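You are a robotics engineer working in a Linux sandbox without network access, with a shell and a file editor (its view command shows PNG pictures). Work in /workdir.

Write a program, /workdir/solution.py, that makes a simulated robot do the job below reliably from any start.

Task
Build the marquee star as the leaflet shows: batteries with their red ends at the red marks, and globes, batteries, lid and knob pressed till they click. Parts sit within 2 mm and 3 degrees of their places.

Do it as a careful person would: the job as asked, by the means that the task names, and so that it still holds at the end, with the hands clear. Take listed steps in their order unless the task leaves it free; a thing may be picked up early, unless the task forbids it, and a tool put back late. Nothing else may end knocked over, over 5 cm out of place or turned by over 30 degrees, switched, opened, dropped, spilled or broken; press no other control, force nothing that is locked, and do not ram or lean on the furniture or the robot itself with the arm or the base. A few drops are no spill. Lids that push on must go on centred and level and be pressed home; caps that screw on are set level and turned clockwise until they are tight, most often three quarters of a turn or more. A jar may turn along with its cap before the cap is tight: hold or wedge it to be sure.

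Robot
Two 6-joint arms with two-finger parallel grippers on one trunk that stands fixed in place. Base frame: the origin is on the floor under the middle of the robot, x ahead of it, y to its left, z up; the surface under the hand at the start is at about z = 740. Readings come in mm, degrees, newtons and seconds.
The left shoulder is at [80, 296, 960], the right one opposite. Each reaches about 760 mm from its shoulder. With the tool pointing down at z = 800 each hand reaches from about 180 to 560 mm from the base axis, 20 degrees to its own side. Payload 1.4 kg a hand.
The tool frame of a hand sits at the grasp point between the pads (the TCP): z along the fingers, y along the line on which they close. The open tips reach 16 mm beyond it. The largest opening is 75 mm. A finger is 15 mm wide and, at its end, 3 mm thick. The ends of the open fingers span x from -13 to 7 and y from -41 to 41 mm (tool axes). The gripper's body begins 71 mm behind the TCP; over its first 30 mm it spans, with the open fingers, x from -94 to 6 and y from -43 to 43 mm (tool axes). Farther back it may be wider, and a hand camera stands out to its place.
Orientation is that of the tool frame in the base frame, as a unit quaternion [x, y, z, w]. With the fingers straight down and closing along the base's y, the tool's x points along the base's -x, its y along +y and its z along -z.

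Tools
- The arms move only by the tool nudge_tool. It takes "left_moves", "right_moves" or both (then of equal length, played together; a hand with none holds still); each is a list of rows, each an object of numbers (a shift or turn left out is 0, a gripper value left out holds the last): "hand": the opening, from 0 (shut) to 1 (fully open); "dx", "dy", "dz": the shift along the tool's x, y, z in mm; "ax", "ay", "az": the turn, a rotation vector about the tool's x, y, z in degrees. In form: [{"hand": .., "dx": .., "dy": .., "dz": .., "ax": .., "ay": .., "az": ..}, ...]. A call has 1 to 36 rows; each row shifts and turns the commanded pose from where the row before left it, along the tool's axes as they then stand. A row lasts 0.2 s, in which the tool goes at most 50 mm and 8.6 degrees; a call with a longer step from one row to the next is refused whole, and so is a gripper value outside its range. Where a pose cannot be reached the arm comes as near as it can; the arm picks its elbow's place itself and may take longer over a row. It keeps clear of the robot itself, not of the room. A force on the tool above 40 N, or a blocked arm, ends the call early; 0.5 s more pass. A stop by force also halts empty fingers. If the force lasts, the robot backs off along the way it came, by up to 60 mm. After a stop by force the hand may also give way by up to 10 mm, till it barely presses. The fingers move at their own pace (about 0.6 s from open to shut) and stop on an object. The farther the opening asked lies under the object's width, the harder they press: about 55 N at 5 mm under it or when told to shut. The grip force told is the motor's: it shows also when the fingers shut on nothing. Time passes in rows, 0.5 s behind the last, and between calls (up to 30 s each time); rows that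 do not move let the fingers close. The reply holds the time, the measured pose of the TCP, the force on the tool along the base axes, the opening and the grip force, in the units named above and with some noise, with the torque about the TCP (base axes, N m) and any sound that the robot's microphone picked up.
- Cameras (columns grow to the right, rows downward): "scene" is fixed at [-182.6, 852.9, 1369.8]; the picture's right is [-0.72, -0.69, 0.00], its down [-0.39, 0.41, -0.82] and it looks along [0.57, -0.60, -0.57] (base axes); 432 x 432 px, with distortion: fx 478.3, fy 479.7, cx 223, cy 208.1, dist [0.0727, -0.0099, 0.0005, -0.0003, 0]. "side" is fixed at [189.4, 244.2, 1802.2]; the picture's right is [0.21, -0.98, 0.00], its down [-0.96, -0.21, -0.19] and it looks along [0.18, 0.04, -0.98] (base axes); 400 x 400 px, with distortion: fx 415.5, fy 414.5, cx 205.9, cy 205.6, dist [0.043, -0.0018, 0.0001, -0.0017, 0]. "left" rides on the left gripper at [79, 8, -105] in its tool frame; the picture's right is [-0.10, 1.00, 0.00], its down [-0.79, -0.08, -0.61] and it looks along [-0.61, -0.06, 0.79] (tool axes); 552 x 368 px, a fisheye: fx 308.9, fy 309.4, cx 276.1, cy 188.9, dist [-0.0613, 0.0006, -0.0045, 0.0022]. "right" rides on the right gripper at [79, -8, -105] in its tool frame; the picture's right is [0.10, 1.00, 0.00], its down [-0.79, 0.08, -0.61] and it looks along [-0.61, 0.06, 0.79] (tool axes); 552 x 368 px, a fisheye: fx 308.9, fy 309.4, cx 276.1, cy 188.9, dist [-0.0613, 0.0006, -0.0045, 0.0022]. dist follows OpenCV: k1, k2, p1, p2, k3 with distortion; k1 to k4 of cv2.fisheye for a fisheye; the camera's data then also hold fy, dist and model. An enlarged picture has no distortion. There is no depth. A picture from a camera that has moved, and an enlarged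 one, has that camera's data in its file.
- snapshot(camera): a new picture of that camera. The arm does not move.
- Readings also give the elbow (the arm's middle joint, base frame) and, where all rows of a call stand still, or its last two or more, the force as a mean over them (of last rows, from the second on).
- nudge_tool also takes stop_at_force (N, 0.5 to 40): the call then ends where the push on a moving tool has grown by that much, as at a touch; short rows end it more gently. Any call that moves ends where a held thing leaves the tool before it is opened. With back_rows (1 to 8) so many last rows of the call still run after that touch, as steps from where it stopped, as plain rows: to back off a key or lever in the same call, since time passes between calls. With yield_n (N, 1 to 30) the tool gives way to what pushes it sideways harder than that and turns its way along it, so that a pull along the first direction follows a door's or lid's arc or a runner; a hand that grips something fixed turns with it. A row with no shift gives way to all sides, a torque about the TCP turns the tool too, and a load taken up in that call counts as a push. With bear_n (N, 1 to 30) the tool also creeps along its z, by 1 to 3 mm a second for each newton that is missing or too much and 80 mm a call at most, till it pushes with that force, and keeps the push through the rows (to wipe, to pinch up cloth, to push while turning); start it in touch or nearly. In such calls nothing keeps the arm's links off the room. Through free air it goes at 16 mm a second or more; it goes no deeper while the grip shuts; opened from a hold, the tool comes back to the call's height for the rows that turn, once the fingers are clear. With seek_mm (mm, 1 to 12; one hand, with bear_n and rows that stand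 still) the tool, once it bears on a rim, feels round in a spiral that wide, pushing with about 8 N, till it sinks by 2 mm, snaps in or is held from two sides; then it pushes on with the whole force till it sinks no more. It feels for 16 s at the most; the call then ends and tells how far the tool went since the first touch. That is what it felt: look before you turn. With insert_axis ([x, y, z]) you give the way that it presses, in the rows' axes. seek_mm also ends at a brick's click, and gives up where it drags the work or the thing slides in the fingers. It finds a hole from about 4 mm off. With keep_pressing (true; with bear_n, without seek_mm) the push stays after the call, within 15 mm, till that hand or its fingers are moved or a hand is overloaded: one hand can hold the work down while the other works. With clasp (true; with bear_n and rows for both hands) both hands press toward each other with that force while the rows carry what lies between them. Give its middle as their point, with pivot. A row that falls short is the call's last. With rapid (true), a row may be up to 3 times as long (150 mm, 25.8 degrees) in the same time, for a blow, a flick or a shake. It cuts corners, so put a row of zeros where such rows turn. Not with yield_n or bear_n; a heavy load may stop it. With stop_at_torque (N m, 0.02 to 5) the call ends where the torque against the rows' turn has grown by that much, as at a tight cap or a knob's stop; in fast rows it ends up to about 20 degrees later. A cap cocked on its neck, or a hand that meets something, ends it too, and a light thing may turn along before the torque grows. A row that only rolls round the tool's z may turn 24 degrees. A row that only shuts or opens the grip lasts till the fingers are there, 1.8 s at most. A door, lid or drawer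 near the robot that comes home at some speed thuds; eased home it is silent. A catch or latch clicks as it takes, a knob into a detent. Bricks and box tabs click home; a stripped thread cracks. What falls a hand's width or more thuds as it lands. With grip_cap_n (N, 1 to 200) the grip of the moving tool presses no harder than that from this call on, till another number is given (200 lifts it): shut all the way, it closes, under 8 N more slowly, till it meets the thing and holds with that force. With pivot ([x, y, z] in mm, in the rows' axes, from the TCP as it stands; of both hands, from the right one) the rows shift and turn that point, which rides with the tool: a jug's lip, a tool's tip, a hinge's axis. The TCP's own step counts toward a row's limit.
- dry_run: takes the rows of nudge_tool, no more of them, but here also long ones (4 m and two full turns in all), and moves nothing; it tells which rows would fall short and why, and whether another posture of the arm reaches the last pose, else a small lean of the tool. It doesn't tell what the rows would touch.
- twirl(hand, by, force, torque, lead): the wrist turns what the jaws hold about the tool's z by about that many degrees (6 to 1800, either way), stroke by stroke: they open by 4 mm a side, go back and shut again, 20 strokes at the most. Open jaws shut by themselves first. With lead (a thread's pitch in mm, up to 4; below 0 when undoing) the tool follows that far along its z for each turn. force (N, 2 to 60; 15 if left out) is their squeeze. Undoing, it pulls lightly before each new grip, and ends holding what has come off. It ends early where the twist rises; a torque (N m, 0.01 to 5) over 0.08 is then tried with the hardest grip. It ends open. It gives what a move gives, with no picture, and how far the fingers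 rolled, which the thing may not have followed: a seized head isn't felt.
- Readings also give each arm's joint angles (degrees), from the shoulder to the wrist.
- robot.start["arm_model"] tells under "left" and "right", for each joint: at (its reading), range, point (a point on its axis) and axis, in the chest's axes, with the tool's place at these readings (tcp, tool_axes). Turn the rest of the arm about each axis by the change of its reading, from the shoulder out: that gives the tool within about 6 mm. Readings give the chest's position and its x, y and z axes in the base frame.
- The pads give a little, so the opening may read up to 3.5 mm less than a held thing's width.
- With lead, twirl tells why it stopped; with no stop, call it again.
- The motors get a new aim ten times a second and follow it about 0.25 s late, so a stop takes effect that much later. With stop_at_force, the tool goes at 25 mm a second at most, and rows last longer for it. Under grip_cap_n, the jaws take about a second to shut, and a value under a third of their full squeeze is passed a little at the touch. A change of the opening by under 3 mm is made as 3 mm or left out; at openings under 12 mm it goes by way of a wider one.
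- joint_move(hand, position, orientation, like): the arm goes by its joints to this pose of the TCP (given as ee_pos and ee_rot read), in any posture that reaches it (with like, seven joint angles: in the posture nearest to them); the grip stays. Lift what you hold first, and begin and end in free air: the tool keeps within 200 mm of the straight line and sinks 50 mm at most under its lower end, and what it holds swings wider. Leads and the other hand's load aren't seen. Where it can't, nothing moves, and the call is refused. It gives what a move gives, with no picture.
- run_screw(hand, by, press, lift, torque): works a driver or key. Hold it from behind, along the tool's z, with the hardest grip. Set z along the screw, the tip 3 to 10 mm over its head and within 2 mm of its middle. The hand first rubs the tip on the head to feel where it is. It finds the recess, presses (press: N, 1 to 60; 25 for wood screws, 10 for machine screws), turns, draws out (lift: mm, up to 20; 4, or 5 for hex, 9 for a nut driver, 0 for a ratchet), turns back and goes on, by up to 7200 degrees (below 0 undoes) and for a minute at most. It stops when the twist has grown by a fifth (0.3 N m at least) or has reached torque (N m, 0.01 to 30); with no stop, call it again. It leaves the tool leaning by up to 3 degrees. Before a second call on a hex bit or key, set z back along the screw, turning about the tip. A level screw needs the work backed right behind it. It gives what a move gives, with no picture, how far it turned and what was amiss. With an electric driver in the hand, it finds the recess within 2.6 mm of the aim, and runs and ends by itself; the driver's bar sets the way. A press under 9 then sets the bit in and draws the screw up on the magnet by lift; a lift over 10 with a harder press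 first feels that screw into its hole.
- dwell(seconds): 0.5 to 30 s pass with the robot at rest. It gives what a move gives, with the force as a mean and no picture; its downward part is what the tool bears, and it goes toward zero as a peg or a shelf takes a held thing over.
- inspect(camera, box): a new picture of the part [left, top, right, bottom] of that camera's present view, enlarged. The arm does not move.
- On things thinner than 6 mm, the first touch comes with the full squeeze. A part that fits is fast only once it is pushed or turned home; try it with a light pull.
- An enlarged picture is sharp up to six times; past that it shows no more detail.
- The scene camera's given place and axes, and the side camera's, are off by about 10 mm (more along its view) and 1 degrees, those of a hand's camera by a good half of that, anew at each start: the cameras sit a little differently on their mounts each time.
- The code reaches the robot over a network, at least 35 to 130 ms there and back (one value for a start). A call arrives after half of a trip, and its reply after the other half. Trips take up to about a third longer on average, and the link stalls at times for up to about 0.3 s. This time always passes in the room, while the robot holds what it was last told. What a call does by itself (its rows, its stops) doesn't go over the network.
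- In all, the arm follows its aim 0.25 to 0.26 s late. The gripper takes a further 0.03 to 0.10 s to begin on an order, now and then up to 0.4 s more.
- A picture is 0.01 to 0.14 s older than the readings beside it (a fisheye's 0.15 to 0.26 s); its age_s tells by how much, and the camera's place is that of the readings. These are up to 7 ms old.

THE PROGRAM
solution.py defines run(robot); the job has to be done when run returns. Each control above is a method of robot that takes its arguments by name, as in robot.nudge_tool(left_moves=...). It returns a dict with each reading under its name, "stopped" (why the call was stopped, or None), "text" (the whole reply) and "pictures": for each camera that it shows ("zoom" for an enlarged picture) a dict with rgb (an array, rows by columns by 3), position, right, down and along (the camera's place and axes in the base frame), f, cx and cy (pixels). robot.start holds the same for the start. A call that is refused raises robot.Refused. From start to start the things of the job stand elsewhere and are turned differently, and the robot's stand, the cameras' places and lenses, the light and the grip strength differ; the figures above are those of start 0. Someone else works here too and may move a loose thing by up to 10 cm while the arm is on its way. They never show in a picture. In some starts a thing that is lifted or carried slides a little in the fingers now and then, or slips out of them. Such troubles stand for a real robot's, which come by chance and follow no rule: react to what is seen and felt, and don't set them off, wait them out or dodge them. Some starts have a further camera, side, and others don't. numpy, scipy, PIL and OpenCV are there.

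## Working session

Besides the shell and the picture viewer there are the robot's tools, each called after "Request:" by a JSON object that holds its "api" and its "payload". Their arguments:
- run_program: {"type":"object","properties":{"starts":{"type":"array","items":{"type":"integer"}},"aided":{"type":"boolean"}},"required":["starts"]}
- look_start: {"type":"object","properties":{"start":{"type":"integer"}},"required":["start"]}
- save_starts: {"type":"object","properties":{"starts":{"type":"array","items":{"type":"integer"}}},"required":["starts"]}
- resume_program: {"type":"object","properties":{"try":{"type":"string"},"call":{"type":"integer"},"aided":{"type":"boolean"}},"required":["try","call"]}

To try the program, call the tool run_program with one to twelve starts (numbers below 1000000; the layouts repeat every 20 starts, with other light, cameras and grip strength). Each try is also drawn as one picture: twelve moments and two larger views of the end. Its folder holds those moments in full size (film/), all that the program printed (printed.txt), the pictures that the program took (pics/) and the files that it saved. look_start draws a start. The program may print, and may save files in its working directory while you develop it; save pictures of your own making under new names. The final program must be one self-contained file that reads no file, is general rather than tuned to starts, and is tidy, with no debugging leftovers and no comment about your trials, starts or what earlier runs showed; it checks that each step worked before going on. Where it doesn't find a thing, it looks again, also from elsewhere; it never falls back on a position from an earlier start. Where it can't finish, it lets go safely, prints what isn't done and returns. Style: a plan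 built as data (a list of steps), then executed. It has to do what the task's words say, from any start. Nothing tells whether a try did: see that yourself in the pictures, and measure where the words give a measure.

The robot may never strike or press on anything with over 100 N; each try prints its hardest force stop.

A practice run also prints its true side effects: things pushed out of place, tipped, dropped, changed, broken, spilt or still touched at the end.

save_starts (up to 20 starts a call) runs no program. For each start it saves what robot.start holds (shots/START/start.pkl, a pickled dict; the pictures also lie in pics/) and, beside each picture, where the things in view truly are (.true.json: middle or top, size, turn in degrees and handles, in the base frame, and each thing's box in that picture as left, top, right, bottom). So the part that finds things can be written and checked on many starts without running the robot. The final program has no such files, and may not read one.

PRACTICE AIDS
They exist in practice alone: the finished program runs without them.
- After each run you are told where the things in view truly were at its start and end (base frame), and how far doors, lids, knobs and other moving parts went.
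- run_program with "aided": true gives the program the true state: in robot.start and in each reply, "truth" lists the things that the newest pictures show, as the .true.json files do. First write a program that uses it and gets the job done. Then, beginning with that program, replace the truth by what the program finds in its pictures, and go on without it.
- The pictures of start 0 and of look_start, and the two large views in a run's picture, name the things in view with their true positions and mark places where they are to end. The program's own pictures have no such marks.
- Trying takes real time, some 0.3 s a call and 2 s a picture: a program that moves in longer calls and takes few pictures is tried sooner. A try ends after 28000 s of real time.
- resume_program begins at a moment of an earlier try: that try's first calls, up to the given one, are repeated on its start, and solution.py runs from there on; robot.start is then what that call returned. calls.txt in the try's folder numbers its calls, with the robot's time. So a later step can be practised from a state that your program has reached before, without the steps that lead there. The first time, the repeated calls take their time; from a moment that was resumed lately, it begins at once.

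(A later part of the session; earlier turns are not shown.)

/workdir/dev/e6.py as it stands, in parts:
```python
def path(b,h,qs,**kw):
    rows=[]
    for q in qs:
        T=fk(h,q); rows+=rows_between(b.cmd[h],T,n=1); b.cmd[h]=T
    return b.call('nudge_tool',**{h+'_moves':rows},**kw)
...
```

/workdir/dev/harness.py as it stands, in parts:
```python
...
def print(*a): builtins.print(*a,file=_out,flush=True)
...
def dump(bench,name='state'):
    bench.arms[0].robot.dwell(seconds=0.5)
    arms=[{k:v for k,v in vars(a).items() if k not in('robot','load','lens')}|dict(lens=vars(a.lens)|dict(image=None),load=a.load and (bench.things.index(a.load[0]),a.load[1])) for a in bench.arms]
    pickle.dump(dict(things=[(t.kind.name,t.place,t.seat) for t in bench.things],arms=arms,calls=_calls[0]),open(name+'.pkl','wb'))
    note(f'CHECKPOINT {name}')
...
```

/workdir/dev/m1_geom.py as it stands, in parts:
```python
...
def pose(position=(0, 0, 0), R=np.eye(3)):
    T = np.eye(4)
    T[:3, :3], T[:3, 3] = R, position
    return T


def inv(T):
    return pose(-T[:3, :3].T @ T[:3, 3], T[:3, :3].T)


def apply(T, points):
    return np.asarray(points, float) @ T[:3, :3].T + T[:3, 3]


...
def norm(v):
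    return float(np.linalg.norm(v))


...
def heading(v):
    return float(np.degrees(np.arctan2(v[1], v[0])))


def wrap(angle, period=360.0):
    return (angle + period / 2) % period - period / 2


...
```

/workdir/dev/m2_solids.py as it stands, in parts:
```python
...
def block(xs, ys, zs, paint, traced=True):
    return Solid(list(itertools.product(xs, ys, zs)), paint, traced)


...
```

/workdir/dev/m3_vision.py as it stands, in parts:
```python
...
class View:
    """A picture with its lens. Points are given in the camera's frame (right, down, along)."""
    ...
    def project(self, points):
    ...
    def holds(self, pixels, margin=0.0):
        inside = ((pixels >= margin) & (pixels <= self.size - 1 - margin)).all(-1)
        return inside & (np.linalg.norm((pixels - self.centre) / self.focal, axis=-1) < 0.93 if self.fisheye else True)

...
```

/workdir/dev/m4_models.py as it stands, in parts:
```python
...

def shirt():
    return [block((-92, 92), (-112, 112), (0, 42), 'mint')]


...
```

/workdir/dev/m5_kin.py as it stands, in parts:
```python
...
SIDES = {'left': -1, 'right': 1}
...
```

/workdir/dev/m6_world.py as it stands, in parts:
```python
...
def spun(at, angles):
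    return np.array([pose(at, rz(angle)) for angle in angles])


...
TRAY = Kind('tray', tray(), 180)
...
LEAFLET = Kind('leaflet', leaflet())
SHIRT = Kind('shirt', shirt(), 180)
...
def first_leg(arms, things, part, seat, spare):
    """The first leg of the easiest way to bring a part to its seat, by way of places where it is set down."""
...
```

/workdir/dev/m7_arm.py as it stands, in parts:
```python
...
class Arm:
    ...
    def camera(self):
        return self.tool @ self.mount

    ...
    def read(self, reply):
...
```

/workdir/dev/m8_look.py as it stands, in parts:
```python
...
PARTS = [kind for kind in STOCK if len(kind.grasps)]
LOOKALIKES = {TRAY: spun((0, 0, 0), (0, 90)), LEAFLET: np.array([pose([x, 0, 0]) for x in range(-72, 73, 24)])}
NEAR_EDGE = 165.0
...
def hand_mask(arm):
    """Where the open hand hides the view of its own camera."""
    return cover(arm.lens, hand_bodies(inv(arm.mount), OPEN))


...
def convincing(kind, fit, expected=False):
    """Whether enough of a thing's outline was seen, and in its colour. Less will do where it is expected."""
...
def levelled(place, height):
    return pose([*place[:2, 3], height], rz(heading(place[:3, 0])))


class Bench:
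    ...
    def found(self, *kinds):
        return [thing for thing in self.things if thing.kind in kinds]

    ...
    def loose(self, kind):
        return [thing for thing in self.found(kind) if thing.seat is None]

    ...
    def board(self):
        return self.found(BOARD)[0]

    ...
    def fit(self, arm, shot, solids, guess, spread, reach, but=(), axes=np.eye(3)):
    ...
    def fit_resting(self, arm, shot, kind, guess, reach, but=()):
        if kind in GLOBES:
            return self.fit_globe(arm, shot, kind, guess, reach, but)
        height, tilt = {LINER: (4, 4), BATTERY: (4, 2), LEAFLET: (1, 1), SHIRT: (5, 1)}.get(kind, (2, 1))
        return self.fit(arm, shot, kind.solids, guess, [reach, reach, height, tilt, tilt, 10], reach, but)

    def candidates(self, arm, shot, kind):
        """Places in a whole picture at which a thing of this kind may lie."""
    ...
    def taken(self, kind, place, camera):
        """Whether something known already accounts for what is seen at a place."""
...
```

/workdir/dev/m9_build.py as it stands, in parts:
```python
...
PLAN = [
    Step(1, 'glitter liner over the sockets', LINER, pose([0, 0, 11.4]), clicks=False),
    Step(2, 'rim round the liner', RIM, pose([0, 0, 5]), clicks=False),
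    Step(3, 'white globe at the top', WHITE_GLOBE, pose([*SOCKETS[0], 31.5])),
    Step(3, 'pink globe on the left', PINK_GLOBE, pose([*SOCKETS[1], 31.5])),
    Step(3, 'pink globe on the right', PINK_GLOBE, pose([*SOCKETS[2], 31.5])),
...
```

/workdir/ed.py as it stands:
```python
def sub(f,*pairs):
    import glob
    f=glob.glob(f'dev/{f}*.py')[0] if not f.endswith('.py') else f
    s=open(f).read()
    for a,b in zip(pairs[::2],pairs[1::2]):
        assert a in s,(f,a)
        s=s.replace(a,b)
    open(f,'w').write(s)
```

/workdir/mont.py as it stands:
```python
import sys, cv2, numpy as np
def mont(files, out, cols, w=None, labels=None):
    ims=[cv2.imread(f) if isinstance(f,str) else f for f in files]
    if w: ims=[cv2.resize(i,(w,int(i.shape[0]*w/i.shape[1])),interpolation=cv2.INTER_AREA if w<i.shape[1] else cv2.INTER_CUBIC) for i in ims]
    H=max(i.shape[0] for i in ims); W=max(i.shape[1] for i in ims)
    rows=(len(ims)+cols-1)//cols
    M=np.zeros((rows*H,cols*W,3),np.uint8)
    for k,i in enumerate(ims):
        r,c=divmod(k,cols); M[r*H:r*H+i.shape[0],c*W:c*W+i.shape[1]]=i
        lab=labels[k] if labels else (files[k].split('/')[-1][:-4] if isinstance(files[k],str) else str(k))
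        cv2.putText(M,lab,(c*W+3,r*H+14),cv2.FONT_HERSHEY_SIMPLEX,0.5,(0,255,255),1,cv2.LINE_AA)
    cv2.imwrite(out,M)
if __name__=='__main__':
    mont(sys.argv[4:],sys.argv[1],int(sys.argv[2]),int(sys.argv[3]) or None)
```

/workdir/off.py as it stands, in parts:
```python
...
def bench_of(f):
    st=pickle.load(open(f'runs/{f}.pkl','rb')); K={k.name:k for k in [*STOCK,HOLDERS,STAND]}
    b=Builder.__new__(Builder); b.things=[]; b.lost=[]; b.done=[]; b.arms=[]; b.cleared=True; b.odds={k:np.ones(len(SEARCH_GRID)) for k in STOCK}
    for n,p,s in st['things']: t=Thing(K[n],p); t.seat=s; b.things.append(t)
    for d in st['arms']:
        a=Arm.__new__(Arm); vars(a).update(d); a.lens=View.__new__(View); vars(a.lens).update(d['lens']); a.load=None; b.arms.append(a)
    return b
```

View /workdir/v/a.png

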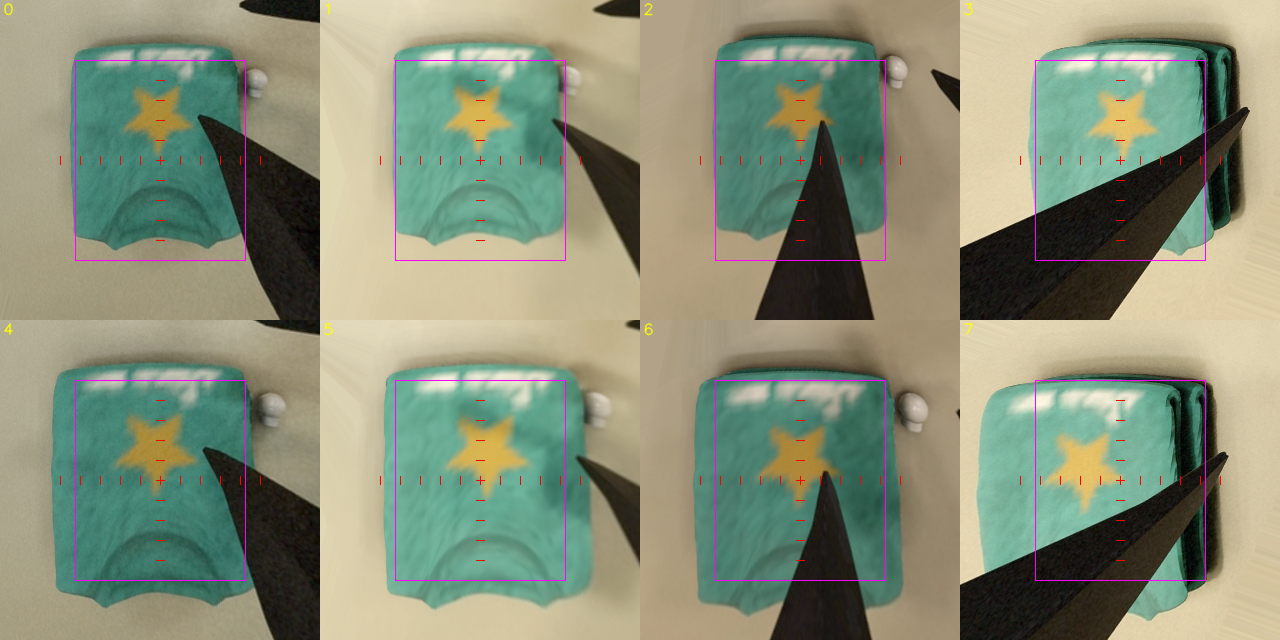

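```bash
cd /workdir && nproc && cat > ws.py <<'EOF'
# collects the whole pictures of logged runs, with arms and truth
exec(open('off.py').read())
out=[]
for d in sorted(glob.glob('runs/0[34]*_start*')):
    if d<'runs/031' or not os.path.exists(d+'/log.pkl') or not os.path.exists(d+'/c0.pkl'): continue
    run=d[5:]; L=pickle.load(open(d+'/log.pkl','rb')); last={}; k=0; got=0
    for name,kw,r in L:
        if name=='fit': continue
        k+=1
        if name=='nudge_tool' and r: last={h:r for h in SIDES}
        if name=='snapshot' and k>36 and last:
            h=kw['camera']; p=r['pictures'][h]
            if 'jpg' in p and got<45: out.append(dict(run=run,call=k,hand=h,pic=p,reply={a:b for a,b in last[h].items() if a not in('pictures','truth')},truth=r.get('truth'))); got+=1
print(len(out)); pickle.dump(out,open('snaps.pkl','wb'))
EOF
python3 ws.py; cat > wl.py <<'EOF'
exec(open('off.py').read())
from multiprocessing import Pool
S=pickle.load(open('snaps.pkl','rb'))
def setup(s):
    b=bench_of(s['run']+'/c0'); arm=[a for a in b.arms if a.name==s['hand']][0]; arm.trim=0; arm.read(s['reply'])
    return b,arm,(View(dict(s['pic'],rgb=cv2.imdecode(s['pic']['jpg'],1))),arm.camera)
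def vis(arm,p):
    u=arm.lens.project(apply(inv(arm.camera),p))
    return arm.lens.holds(u,8) and not hand_mask(arm)[int(u[1]),int(u[0])]
EOF
cat > sh3.py <<'EOF'
exec(open('wl.py').read())
dims=eval(sys.argv[1])
def job(s):
    T=[t for t in s['truth'] or [] if 'shirt' in t['name'] and t['centre'][2]>765]
    if not T: return
    b,arm,shot=setup(s); c=np.array(T[0]['centre'])+[-11,-1,0]
    pts=[c+[x,y,5] for x in(-80,0,80) for y in(-70,0,70)]
    if sum(vis(arm,p) for p in pts)<6 or norm(c-arm.camera[:3,3])>420: return
    b.things=[t for t in b.things if t.kind is not SHIRT]; r=[]
    for a,w,h in dims:
        f=b.fit(arm,shot,[block((-a,a),(-w,w),(0,h),'mint')],pose([*c[:2],740]),[14,14,5,1,1,10],14)
        r.append([f.share,f.length,*(f.place[:3,3]-[*c[:2],740]),f.hue_miss])
    return r
R=np.array([r for r in Pool(4).map(job,S) if r]); print(len(R))
for i,d in enumerate(dims): print(d,'share',np.percentile(R[:,i,0],[10,50,90]),'off',np.median(R[:,i,2:5],0),'sd',R[:,i,2:5].std(0),'hue',np.percentile(R[:,i,5],[50,90]))
EOF
python3 sh3.py "[(98,84,36),(96,84,36),(100,84,36),(98,86,36),(98,82,36),(98,84,32),(98,84,40),(96,82,38)]"
```

```text
2
581
5
(98, 84, 36) share [0.49 0.56 0.66] off [ 2.42 -2.78 -4.59] sd [2.44 3.99 7.49] hue [0.07 0.11]
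(96, 84, 36) share [0.51 0.56 0.68] off [ 0.24 -2.3  -3.33] sd [2.19 3.78 8.26] hue [0.08 0.09]
(100, 84, 36) share [0.44 0.49 0.66] off [0.43 1.43 2.48] sd [4.11 4.08 7.86] hue [0.13 0.17]
(98, 86, 36) share [0.48 0.54 0.68] off [ 0.84  1.02 -2.11] sd [2.11 2.58 5.66] hue [0.1  0.12]
(98, 82, 36) share [0.5  0.55 0.57] off [ 1.1  -3.18 -2.17] sd [4.59 4.89 3.65] hue [0.07 0.11]
(98, 84, 32) share [0.49 0.55 0.66] off [ 0.87 -2.41 -0.03] sd [1.77 4.3  7.63] hue [0.07 0.1 ]
(98, 84, 40) share [0.46 0.5  0.64] off [-1.41  1.49 -3.18] sd [2.76 3.06 6.6 ] hue [0.09 0.14]
(96, 82, 38) share [0.49 0.57 0.66] off [-0.1  -2.82 -3.16] sd [2.2  4.22 7.72] hue [0.07 0.11]
```

```bash
cd /workdir && python3 - <<'EOF'
exec(open('ed.py').read())
import glob
f=[f for f in glob.glob('dev/m*.py') if 'def shirt' in open(f).read()][0]
sub(f,"block((-92, 92), (-112, 112), (0, 42), 'mint')","block((-97, 97), (-85, 85), (0, 38), 'mint')")
sub('m8',"LOOKALIKES = {TRAY: spun((0, 0, 0), (0, 90)), LEAFLET: np.array([pose([x, 0, 0]) for x in range(-72, 73, 24)])}",
"""LOOKALIKES = {TRAY: spun((0, 0, 0), (0, 90)), SHIRT: spun((0, 0, 0), (0, 90)),
              LEAFLET: np.array([pose([x, 0, 0]) for x in range(-72, 73, 24)])}""")
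EOF
cat > sh4.py <<'EOF'
exec(open('wl.py').read())
b=bench_of('040_start425/c6'); st=PLAN[6]; part=b.loose(WHITE_GLOBE)[0]; sh=b.found(SHIRT)[0]
for dy in (-10,-4,0,4,10,None):
    if dy is None: b.things.remove(sh)
    else: sh.place=pose([569,-506+dy,740])
    for spare in (1,0.3,-1):
        leg=first_leg(b.arms,b.things,part,b.board.place@st.seat,spare)
        if np.isfinite(leg.cost): break
    print(dy,spare,leg.arm.name,leg.cost,leg.take[:3,2],leg.take[:3,1],leg.last)
# the shirt through the whole chain on the pictures that show it
def job(s):
    T=[t for t in s['truth'] or [] if 'shirt' in t['name'] and t['centre'][2]>765]
    b,arm,shot=setup(s); b.things=[t for t in b.things if t.kind is not SHIRT]
    c=np.array(T[0]['centre'])+[-11,-1,0] if T else np.full(3,np.nan)
    fits=[b.fit(arm,shot,SHIRT.solids,p,[22,22,3,.75,.75,10],22) for p in b.candidates(arm,shot,SHIRT) if not b.taken(SHIRT,p,shot[1])]
    for r in sorted(fits,key=lambda f:-f.support):
        if r.share>.35 and r.length>1.5*SHIRT.radius and r.hue_miss<.5:
            f=max((b.fit_resting(arm,shot,SHIRT,g,13) for g in levelled(r.place,740)@LOOKALIKES[SHIRT]),key=lambda f:f.support)
            if convincing(SHIRT,f): return s['run'],s['call'],round(f.share,2),round(f.length),round(f.hue_miss,2),f.place[:2,3].round(),(f.place[:2,3]-c[:2]).round(),round(wrap(heading(f.place[:3,0]),180))
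for r in Pool(2).map(job,[s for s in S if s['hand']=='right'][::2]):
    if r: print(*r)
EOF
time python3 sh4.py
```

```text
-10 1 right 8.77021095737841 [ 0.64 -0.07 -0.77] [0.1  0.99 0.  ] False
-4 1 right 9.356876340867855 [ 0.57 -0.06 -0.82] [0.1  0.99 0.  ] False
0 1 right 10.102054850472465 [ 0.63 -0.2  -0.75] [ 0.3   0.95 -0.  ] False
4 1 right 11.541301626873564 [ 0.  0. -1.] [-0.99  0.1   0.  ] False
10 1 right 11.541301626873564 [ 0.  0. -1.] [-0.99  0.1   0.  ] False
None 1 right 8.77021095737841 [ 0.64 -0.07 -0.77] [0.1  0.99 0.  ] False
032_start16 54 0.78 751 0.1 [ 527. -455.] [8. 1.] -1
032_start29 52 0.86 507 0.08 [ 558. -488.] [-11.  18.] -90
032_start33 64 0.82 461 0.08 [ 572. -446.] [ 3. 10.] 0
032_start37 46 0.4 705 0.16 [ 532. -349.] [13. 56.] -7
032_start41 46 0.84 396 0.16 [ 509. -487.] [-10.  19.] -90
032_start53 105 0.68 402 0.05 [ 576. -447.] [7. 9.] 2
032_start57 70 0.61 419 0.23 [ 513. -360.] [-6. 45.] 80
032_start76 57 0.63 548 0.28 [ 505. -442.] [nan nan] 89
032_start76 91 0.79 660 0.12 [ 515. -450.] [-4.  6.] -87
032_start76 198 0.67 751 0.21 [ 525. -461.] [nan nan] -2
033_start116 64 0.81 517 0.28 [ 502. -440.] [nan nan] 89
033_start16 57 0.76 738 0.14 [ 526. -453.] [7. 3.] 0
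033_start57 48 0.56 420 0.27 [ 513. -358.] [-6. 47.] 82
033_start96 59 0.7 573 0.33 [ 521. -446.] [nan nan] -3
033_start97 60 0.52 464 0.17 [ 531. -355.] [12. 51.] -5
033_start97 101 0.72 368 0.12 [ 511. -382.] [-8. 24.] 2
035_start205 93 0.44 505 0.11 [ 567. -505.] [-2.  1.] 3
035_start210 49 0.8 488 0.15 [ 558. -440.] [-11.  16.] 90
035_start211 49 0.8 423 0.13 [ 614. -537.] [nan nan] 89
037_start213 46 0.84 556 0.13 [ 552. -439.] [nan nan] 89
037_start215 44 0.71 677 0.18 [ 623. -509.] [ 4. -3.] -5
037_start218 65 0.82 590 0.28 [ 551. -442.] [nan nan] -89
037_start219 52 0.75 528 0.12 [ 620. -558.] [ 1. -2.] -1
037_start225 56 0.73 289 0.13 [ 571. -497.] [2. 9.] -1
037_start231 51 0.78 347 0.31 [ 621. -536.] [nan nan] 0
040_start423 377 0.73 452 0.07 [ 666. -564.] [-3. -8.] -88
040_start425 99 0.56 525 0.09 [ 566. -508.] [-3. -2.] 2
040_start425 336 0.53 576 0.06 [ 569. -505.] [0. 1.] -1
040_start425 366 0.82 442 0.06 [ 557. -491.] [-12.  15.] 90
040_start463 382 0.73 823 0.06 [ 710. -573.] [ 41. -17.] -90
040_start501 47 0.83 449 0.11 [ 512. -490.] [-7. 16.] -90
040_start513 62 0.85 387 0.2 [ 570. -444.] [ 1. 11.] 2
040_start513 103 0.74 612 0.2 [ 613. -474.] [ 44. -19.] -88
040_start513 393 0.61 477 0.09 [ 574. -448.] [5. 7.] 2
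040_start513 403 0.79 506 0.11 [ 573. -455.] [ 4. -0.] 1
real	0m50.027s
user	0m52.246s
sys	0m2.418s
```

```bash
cd /workdir && ls && wc -l dev/* && cat dev/m8_look.py
```

```text
bm.py
build.py
ca.py
cal1.pkl
cal2.pkl
cb.py
cc.py
cd.py
chk038.py
cv.py
dev
dev_bak1
dev_bak2
dev_bak3
dev_bak4
dev_bak5
dev_bak6
dev_bak7
dev_bak8
dev_bak9
ed.py
en.py
final.py
final_v1.py
final_v2.py
fm.py
ins.py
lb.py
lb2.py
lf.py
lf2.py
lg.sh
mont.py
off.py
off_old.py
pb.py
pb2.py
pb3.py
pb4.py
pb5.py
pb6.py
pb7.py
pb8.py
pics
pl9.py
probe_d.pkl
runs
sh.py
sh2.py
sh3.py
sh4.py
shots
snaps.pkl
solution.py
start0
survey.py
t.py
tb.py
tc.py
te.py
te2.py
te3.py
tg.py
tj.py
tn.py
tn2.py
tp.py
tplan.py
tq.py
tr.sh
tt.py
v
wl.py
ws.py
zs.py
    86 dev/base.py
    14 dev/e1.py
    24 dev/e2.py
    28 dev/e3.py
    27 dev/e4.py
    42 dev/e5.py
    31 dev/e6.py
    54 dev/harness.py
   110 dev/m1_geom.py
    72 dev/m2_solids.py
   314 dev/m3_vision.py
   146 dev/m4_models.py
    65 dev/m5_kin.py
   256 dev/m6_world.py
   232 dev/m7_arm.py
   374 dev/m8_look.py
   490 dev/m9_build.py
    36 dev/shapes0.py
    24 dev/shapes1.py
    13 dev/x1.py
    28 dev/x2.py
    12 dev/x3.py
    27 dev/x4.py
    28 dev/x5.py
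    16 dev/x6.py
    23 dev/x7.py
    17 dev/x8.py
  2589 total
# ----------------------------------------------------------------------------
# Finding the things, and learning how the arms err
# ----------------------------------------------------------------------------

STOCK = {BOARD: 1, LEAFLET: 1, TRAY: 2, LINER: 1, RIM: 1, BATTERY: 3, LID: 1, PINK_GLOBE: 2, WHITE_GLOBE: 3, KNOB: 1,
         SHIRT: 1}
PARTS = [kind for kind in STOCK if len(kind.grasps)]
LOOKALIKES = {TRAY: spun((0, 0, 0), (0, 90)), SHIRT: spun((0, 0, 0), (0, 90)),
              LEAFLET: np.array([pose([x, 0, 0]) for x in range(-72, 73, 24)])}
NEAR_EDGE = 165.0
SEARCH_GRID = np.mgrid[150:700:30, -570:810:30, TABLE:TABLE + 1].reshape(3, -1).T
TIPS = np.array([[0, -OPEN / 2, 14], [0, OPEN / 2, 14]])
BOARD_MARKS = np.array([(*at, 12) for at in (*SOCKETS, *SLOTS, SHAFT, *(polar(100, a) for a in STAR_POINTS))])
ARM_SPREAD = np.array([0.5, 0.7, 0.7, 3.5, 2.0, 2.5, 1.5, 1.5, 1.5, 5, 5, 7, 0.6, 0.6, 0.6])
TILTS, BEARINGS = np.mgrid[0:181:3, 0:360:3].reshape(2, -1)
AXES = Rotation.from_euler('yz', np.c_[TILTS, BEARINGS], degrees=True).apply(UP)
ODDITY = np.where((TILTS > 12) & (TILTS < 72), 9, 0.25 * np.minimum(np.minimum(2 * TILTS, np.abs(TILTS - 90)), 24))
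HOME = np.array([0, 12, 87, 75, 95, 10])        # the posture in which an arm's TCP is where it is read
STEPS = np.r_[np.eye(3), -np.eye(3)]


def around(points, margin):
    return np.concatenate([points + margin * step for step in STEPS])


def hand_mask(arm):
    """Where the open hand hides the view of its own camera."""
    return cover(arm.lens, hand_bodies(inv(arm.mount), OPEN))


def covered(arm, points):
    """The share of some points that the open hand hides from its own camera."""
    rays = np.array([unit(point) for point in apply(inv(arm.camera), points)])
    return (cast(hand_bodies(inv(arm.mount), OPEN), rays) >= 0).mean()


def lookouts(arm, ground):
    """Joint angles at which the hand is high and free."""
    tools = np.array([pose([*SHOULDERS[arm.name][:2] + polar(reach, bearing), z], rz(bearing + yaw) @ ry(lean) @ DOWN)
                      for reach in (230, 300, 380, 450) for bearing in range(-60, 61, 20) for z in (850, 940)
                      for yaw in (-90, -45, 0, 45, 90) for lean in (15, -10, -35, -60)])
    joints, points = arm.joints_for(tools), hand_points(OPEN)
    lowest = (tools[:, 2, :3] @ points.T).min(1) + tools[:, 2, 3]
    return joints[(arm.room(joints).min(1) > 5) & (ground.gaps(tools, points, (25,))[0] > 25)
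                  & (ground.wrist_gap(arm, joints) > 50) & (body_gap(tools, points) > 25) & (lowest > TABLE + 80)]


def sights(arm, joints, points):
    """How well each point is seen from each set of joint angles, from 0 to 1."""
    cameras = arm.tool_at(joints) @ arm.mount
    lines = points - cameras[:, None, :3, 3]
    local, distance = lines @ cameras[:, :3, :3], np.linalg.norm(lines, axis=2)
    pixels = arm.lens.project(local)
    seen = arm.lens.holds(pixels, 15)
    seen[seen] = ~hand_mask(arm)[tuple(pixels[seen].astype(int).T[::-1])]
    steep, central = -lines[..., 2] / distance, local[..., 2] / distance
    return seen * np.minimum(280 / distance, 1) ** 2 * np.clip(3 * steep - 1.3, 0, 1) * np.clip(3 * central - 1.5, 0, 1)


def calibrate(arms, board):
    """Fit the arms' biases and mounts, and the backboard's place, to what the cameras saw. Gives that place."""
    def errors(x):
        for arm, own in zip(arms, x[3:].reshape(2, -1)):
            read, true = tool_at(arm.name, HOME + np.array([0 * own[:6], own[:6]]))[:, :3, 3]
            yield arm, own[:6], read - true + own[6:9], arm.told_mount @ twist(own[9:])

    def misses(x):
        middle, parts = pose([0, -40, 0]), [x[3:] / np.tile(ARM_SPREAD, 2)]
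        back = inv(board @ pose([*x[:2], 0], rz(x[2])) @ middle)
        for arm, bias, shift, mount in errors(x):
            parts += [untwist(back @ pose(shift) @ tool_at(arm.name, readings + bias) @ mount @ seen @ middle)
                      / [0.8, 0.8, 0.8, 0.3, 0.3, 0.2] for readings, seen in arm.sightings]
            parts += [(apply(mount, seen) - TIPS).ravel() / 0.4 for seen in arm.fingertips]
        return np.concatenate(parts)

    result = least_squares(misses, least_squares(misses, np.zeros(33)).x, loss='soft_l1', f_scale=2.0)
    for arm, bias, shift, mount in errors(result.x):
        arm.bias, arm.shift, arm.mount = bias, shift, mount
    note(f'calibration {result.x[3:18]} {result.x[18:]} rms {np.sqrt(np.mean(result.fun ** 2)):.2f}')
    return board @ pose([*result.x[:2], 0], rz(result.x[2]))


def convincing(kind, fit, expected=False):
    """Whether enough of a thing's outline was seen, and in its colour. Less will do where it is expected."""
    share, length = {SHIRT: (0.38, 2), LEAFLET: (0.7, 1.2), RIM: (0.65, 2), TRAY: (0.85, 2.6),
                     WHITE_GLOBE: (0.76, 3), BATTERY: (0.7, 3.5)}.get(kind, (0.7, 3))
    length -= max(expected, 0.7 * (kind.small and fit.share > 0.9))
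    tint = {LID: 0.24, LINER: 1.1}.get(kind, 0.3 if kind.small else 0.6)
    return (fit.share > share - 0.07 * expected and fit.length > length * kind.radius
            and fit.hue_miss < tint + 0.15 * expected)


def shows_red(view, camera, place):
    """The open battery box has the outline of its lid, but red shows in it."""
    face = np.mgrid[-28:29:2, -22:23:2, 8:9].reshape(3, -1).T
    red, green, _ = tone(view.colours(view.project(apply(inv(camera) @ place, face))[None])[0]).T
    return (red - green > 0.7).mean() > 0.01


def plain(kind):
    """The solids by which a thing is sought: of a globe only the ball, since its neck may point anywhere."""
    return kind.solids[:1] if kind in GLOBES else kind.solids


def lying(centre, tilt, bearing):
    return pose(centre, rz(bearing) @ ry(tilt))


def levelled(place, height):
    return pose([*place[:2, 3], height], rz(heading(place[:3, 0])))


class Bench:
    """The two arms and what they have found."""

    def __init__(self, robot):
        self.arms, self.things, self.cleared = [Arm(robot, name) for name in SIDES], [], False
        self.lost = []      # the things that are no longer where they were last seen
        self.odds = {kind: np.ones(len(SEARCH_GRID)) for kind in STOCK}      # where a missing thing may yet lie

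    def found(self, *kinds):
        return [thing for thing in self.things if thing.kind in kinds]

    def seated(self):
        return [thing for thing in self.things if thing.seat is not None]

    def loose(self, kind):
        return [thing for thing in self.found(kind) if thing.seat is None]

    def strays(self, kind):
        return [thing for thing in self.loose(kind) if self.on_board(thing.position)]

    def missing(self, kinds):
        return [kind for kind in kinds if len(self.found(kind)) < STOCK[kind]]

    @property
    def board(self):
        return self.found(BOARD)[0]

    def ground(self, but=None):
        """Till the leaflet has been looked for, the far half of the table counts as taken."""
        held = [arm.load[0] for arm in self.arms if arm.load]
        things = [thing for thing in self.things if thing not in held and thing is not but]
        return Ground(things if self.cleared else things + [Thing(FAR_HALF, pose([0, 0, TABLE]))])

    def use(self, arm):
        """Only one arm works at a time; the other waits at its own side."""
        for other in self.arms:
            if other is not arm and np.abs(other.joints - PARKED).max() > 8:
                other.travel(PARKED, self.ground(), OPEN)
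        return arm

    def fit(self, arm, shot, solids, guess, spread, reach, but=(), axes=np.eye(3)):
        others = [t.body for t in self.things if t not in but] + hand_bodies(arm.tool, arm.width) + [PLINTH_BODY]
        fit = Fit(*shot, solids, guess, spread, others, reach, axes)
        if 0.3 < fit.share < 0.8:
            again = Fit(*shot, solids, fit.place, spread, others, reach / 2, axes)
            fit = again if again.support > fit.support else fit
        if solids is LID.solids and shows_red(*shot, fit.place) and self.on_board(fit.place[:3, 3]):
            fit.share, fit.support = 0.0, -np.inf
        return fit

    def fit_globe(self, arm, shot, kind, guess, reach, but):
        """First the ball, then the way its neck points, from this picture and what was known before."""
        ball = max((self.fit(arm, shot, plain(kind), shifted(guess, step), [reach, reach, 3, 1, 1, 1], reach, but)
                    for step in reach * STEPS[:5] * [1, 1, 0]), key=lambda fit: fit.support)
        centre, (view, camera) = ball.place[:3, 3], shot
        nearer = [t.body for t in self.things if t not in but and t.kind.small
                  and norm(t.position - camera[:3, 3]) < norm(centre - camera[:3, 3])]
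        nearer += hand_bodies(arm.tool, arm.width)
        hidden = cover(view, [(solids, inv(camera) @ place) for solids, place in nearer])
        necks = neck_evidence(view, apply(inv(camera), centre), kind.solids[0].paint, AXES @ camera[:3, :3], hidden)
        for known in but:
            earlier = 10 * np.exp(16 * (AXES @ known.place[:3, 2] - 1)) if known.necks is None else known.necks
            necks += np.maximum(earlier - earlier.max(), -14)
        best = np.argmax(necks - ODDITY)
        note(f'neck {necks[best]:.1f} tilt {TILTS[best]} bearing {BEARINGS[best]} upright {necks[0]:.1f} rival {(necks - ODDITY)[AXES @ AXES[best] < 0.85].max():.1f}')
        guess = lying(centre, TILTS[best] * (TILTS[best] > 15), BEARINGS[best])
        fit = self.fit(arm, shot, kind.solids, guess, [2, 2, 2, 1, 1, 1], 2, but)
        fit.place, fit.necks = pose(fit.place[:3, 3], guess[:3, :3]), necks
        fit.share = max(fit.share, (fit.share + ball.share) / 2)
        return fit

    def on_tray(self, point):
        return any((np.abs(apply(inv(tray.place), point)[:2]) < (127, 137)).all() for tray in self.found(TRAY))

    def on_board(self, point):
        return Ground([self.board]).under(point) > TABLE + 1

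    def level(self, kind, place):
        """The height at which a part's origin rests there."""
        point = place[:3, 3]
        floor = TABLE + FELT * self.on_tray(point)
        if self.on_board(point):
            floor = Ground([self.board, *self.seated()]).under(point, 3)
        elif kind is LINER and self.on_tray(point):
            return min((floor + 20, floor + 26), key=lambda height: abs(height - point[2]))
        elif kind is BATTERY and self.on_tray(point):
            cradles = [at for holder in self.found(HOLDERS) for at in apply(holder.place, np.c_[CRADLES, [20] * 3])]
            floor += 7 * (not cradles or any(norm(at - point) < 15 for at in cradles))
        return floor + (NECK_END if kind in GLOBES and place[2, 2] > 0.9 else kind.rest)

    def rested(self, kind, place, camera):
        """A place moved along the line of sight to the height at which such a thing would lie there."""
        if kind in FIXTURES:
            return levelled(place, TABLE)
        line = place[:3, 3] - camera[:3, 3]
        return shifted(place, line * (self.level(kind, place) - place[2, 3]) / line[2])

    def fit_resting(self, arm, shot, kind, guess, reach, but=()):
        if kind in GLOBES:
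            return self.fit_globe(arm, shot, kind, guess, reach, but)
        height, tilt = {LINER: (4, 4), BATTERY: (4, 2), LEAFLET: (1, 1), SHIRT: (5, 1)}.get(kind, (2, 1))
        return self.fit(arm, shot, kind.solids, guess, [reach, reach, height, tilt, tilt, 10], reach, but)

    def candidates(self, arm, shot, kind):
        """Places in a whole picture at which a thing of this kind may lie."""
        if kind is LEAFLET:
            return [self.board.place @ pose([0, y, 0], rz(yaw)) for y in range(130, 260, 25) for yaw in (-8, 0, 8)]
        floors = {'table': TABLE}
        if kind not in (*SUPPORTS, SHIRT):
            floors['felt'] = TABLE + FELT + {LINER: 23, BATTERY: 7}.get(kind, 0)
        if kind.small and self.seated():
            floors['gold'] = TABLE + 14
        hidden, count = hand_mask(arm), 14 if kind.small else 4
        return [place for backdrop, floor in floors.items()
                for place in scan(*shot, plain(kind), kind.period, floor + kind.rest, backdrop, hidden, count)
                if place[0, 3] > NEAR_EDGE]

    def taken(self, kind, place, camera):
        """Whether something known already accounts for what is seen at a place."""
        if not kind.small:
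            rivals = self.found(kind, *SUPPORTS) if kind in (*SUPPORTS, SHIRT) else self.found(kind)
            return any(norm(t.position - place[:3, 3]) < 170 for t in rivals)
        rivals = [t for t in self.things if t.kind.small or t.kind in (LEAFLET, SHIRT)]
        bodies = [(t.kind.solids, shifted(t.place, -camera[:3, 3])) for t in rivals]
        marks = [t.position + 10 * UP for t in self.found(LINER)]
        marks += [] if self.seated() else list(apply(self.board.place, BOARD_MARKS[:9]))
        middle = apply(place, [0, 0, 0 if kind.rest else 8])
        line = unit(middle - camera[:3, 3])
        return (cast(bodies, line[None])[0] >= 0 or any(norm(np.cross(mark - middle, line)) < 13 for mark in marks)
                or any(t.kind.small and norm((t.position - middle)[:2]) < 13 for t in rivals))

    def examine(self, arm, wanted):
        """Take a picture, and check on an enlarged one whatever looks like a thing that is still missing."""
        shot = arm.picture()
        for kind in self.missing(wanted):
            reach, solids = np.clip(kind.radius / 5, 5, 22), plain(kind)
            height = 12 if kind is BOARD and not arm.sightings else 3
            fits = [self.fit(arm, shot, solids, place, [reach, reach, height, height / 4, height / 4, 10], reach)
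                    for place in self.candidates(arm, shot, kind) if not self.taken(kind, place, shot[1])]
            tried = []
            for rough in sorted(fits, key=lambda fit: -fit.support):
                at = rough.place[:3, 3]
                if (rough.share > (0.35 if kind is SHIRT else 0.5) and rough.length > 1.5 * kind.radius
                        and rough.hue_miss < 0.5 and len(tried) < 3 and self.missing([kind])
                        and all(norm(at - other) > 10 for other in tried) and not self.taken(kind, rough.place, shot[1])
                        and not self.confirm(arm, kind, rough.place)):
                    tried.append(at)

    def confirm(self, arm, kind, place):
        """A part that is half hidden or barely stands out is not taken for found, but calls for another look.

        Off the trays the lid must stand out well, since dark floor beyond the table's edge can look like it.
        """
        shot = arm.picture(around(apply(place, kind.points[kind.points[:, 2] < 100]), 14))
        if kind not in FIXTURES:
            place = self.rested(kind, place @ pose(R=ry(90 * (kind in GLOBES))), shot[1])
        guesses = place @ LOOKALIKES.get(kind, np.eye(4)[None])
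        fit = max((self.fit_resting(arm, shot, kind, guess, np.clip(kind.radius / 10, 4, 14)) for guess in guesses),
                  key=lambda fit: fit.support)
        plausible = kind is not LID or fit.share > 0.86 or self.on_tray(fit.place[:3, 3])
        good = plausible and convincing(kind, fit)
        good = good and not (kind.small and covered(arm, apply(fit.place, kind.points)) > 0.2)
        note(f'confirm {kind.name} {good} share {fit.share:.2f} length {fit.length:.0f} hue {fit.hue_miss:.2f} at {fit.place[:3, 3]}', fit=fit)
        if good:
            self.things.append(Thing(kind, self.rested(kind, fit.place, shot[1])))
            self.things[-1].necks = fit.necks
        elif plausible and kind.small and fit.share > 0.66 and fit.hue_miss < 0.3:
            self.odds[kind][np.linalg.norm(SEARCH_GRID - fit.place[:3, 3], axis=1).argmin()] += 15
        return good

    def search(self, wanted, middles, spread, looks):
        """Look from wherever the most is left to see round some middles, till all that is wanted is found."""
        likely = np.exp(-0.5 * (((SEARCH_GRID[:, :2] - np.reshape(middles, (-1, 1, 2))) / spread) ** 2).sum(2)).max(0)
        visited = []
        while self.missing(wanted) and len(visited) < looks:
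            options, ground = [], self.ground()
            weights = likely * np.max([self.odds[kind] for kind in self.missing(wanted)], 0)
            for arm in self.arms:
                joints = lookouts(arm, ground)
                seen = sights(arm, joints, SEARCH_GRID)
                worth = seen @ weights / (1 + np.abs(joints - arm.joints).max(1) / 500)
                for earlier in (at for who, at in visited if who is arm):
                    worth *= 1 - 0.8 * np.exp(-np.abs(joints - earlier).max(1) / 30)
                options.append((worth.max(), arm, joints[worth.argmax()], seen[worth.argmax()]))
            _, arm, joints, seen = max(options, key=lambda option: option[0])
            self.use(arm).travel(joints, ground, OPEN)
            note(f'look from {arm.name} {arm.tool[:3, 3]} for {[k.name for k in self.missing(wanted)]}')
            for kind in wanted:
                self.odds[kind] *= 1 - 0.85 * seen * np.minimum(self.odds[kind], 1) ** 0.25
            self.examine(arm, wanted)
            visited.append((arm, joints))

    def learn(self, arm):
        """Look at the backboard and the fingertips from several sides to learn where the hand truly is."""
        joints = lookouts(arm, self.ground())
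        seen = sights(arm, joints, apply(self.board.place, BOARD_MARKS)).mean(1)
        joints, apart = joints[seen > 0.5 * seen.max()], 1e3 * seen[seen > 0.5 * seen.max()] / seen.max()
        for _ in range(11):
            goal = joints[apart.argmax()]
            apart = np.minimum(apart, np.linalg.norm((joints - goal) * [1, 1, 1, 1, 1, 0.5], axis=1))
            self.use(arm).approach(arm.tool_at(goal), 9, self.ground(), OPEN)
            doubt = (30, 16, 10)[min(len(arm.sightings), 2)]
            shot = arm.picture(around(apply(self.board.place, BOARD_MARKS), doubt + 10))
            fit = max((self.fit(arm, shot, BOARD.solids, shifted(self.board.place, step), [30, 30, 30, 4, 4, 4], doubt,
                                [self.board]) for step in doubt / 3 * STEPS), key=lambda fit: fit.support)
            note(f'board from {arm.name}: share {fit.share:.2f} length {fit.length:.0f} off {untwist(inv(self.board.place) @ fit.place)}', fit=fit)
            if fit.share < 0.7 or fit.length < 450:
                continue
            arm.sightings.append((arm.readings, inv(arm.camera) @ fit.place))
            if len(arm.sightings) > 1 and len(arm.fingertips) < 2:
                arm.fingertips += self.fingertips(arm)
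            self.board.place = calibrate(self.arms, self.board.place)
            if len(arm.sightings) >= 6 and arm.fingertips:
                return
        raise Trouble(f'the {arm.name} camera gets no clear view of the backboard and the fingertips')

    def fingertips(self, arm):
        """Where the open fingertips are in the camera's frame; nothing if they don't stand out."""
        solids = [Solid(s.points + [0, side * arm.width / 2, 0], s.paint, s.traced)
                  for side in (-1, 1) for s in FINGERS[side]]
        shot, others = arm.picture(around(apply(arm.tool, TIPS), 16)), [t.body for t in self.things]
        fit = max((Fit(*shot, solids, arm.tool @ pose(step), [8, 8, 8, 1, 1, 2], others, 10, arm.tool[:3, :3])
                   for step in 4 * STEPS), key=lambda fit: fit.support)
        note(f'fingertips share {fit.share:.2f} length {fit.length:.0f} {untwist(inv(arm.tool) @ fit.place)}', fit=fit)
        return [apply(inv(arm.camera) @ fit.place, TIPS)] if fit.share > 0.8 else []

    def survey(self):
        """Find everything afresh."""
        self.things, self.cleared = [], False
        for kind in STOCK:
            self.odds[kind][:] = 1
        for arm in self.arms:
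            arm.sightings = []
            if self.missing([BOARD]):
                self.examine(arm, [BOARD])
        self.search([BOARD], (400, 150), (200, 250), 8)
        if self.missing([BOARD]):
            raise Trouble('the backboard is not in sight')
        for arm in self.arms:
            self.learn(arm)
        self.search([LEAFLET], apply(self.board.place, [0, 190, 0])[:2], (40, 170), 5)
        self.cleared = True
        self.search([TRAY], self.board.position[:2], (120, 420), 10)
        trays = np.array([tray.position[:2] for tray in self.found(TRAY)])
        self.search(PARTS, trays if len(trays) else self.board.position[:2], (110, 130), 10)
        self.furnish()

    def furnish(self):
        """The holders lie in the tray that has the batteries; a shirt matters only near a part off the trays."""
        batteries = np.array([thing.position[:2] for thing in self.found(BATTERY)]).reshape(-1, 1, 2)
        for place in (tray.place @ twin for tray in self.found(TRAY) for twin in TRAY.twins):
            cradles = apply(place, [(*at, 0) for at in CRADLES])[:, :2]
            if (np.linalg.norm(batteries - cradles, axis=2) < 10).sum() >= 2:
                self.things.append(Thing(HOLDERS, place))
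        for tray in self.found(TRAY):
            if any(norm(tray.position - rim.position) < 60 for rim in self.found(RIM)):
                self.things.append(Thing(STAND, tray.place))
        strays = [part.position[:2] for part in self.things if part.kind.small and not self.on_tray(part.position)]
        if strays:
            self.search([SHIRT], max(strays, key=lambda at: norm(at - self.board.position[:2])), (120, 120), 1)
```

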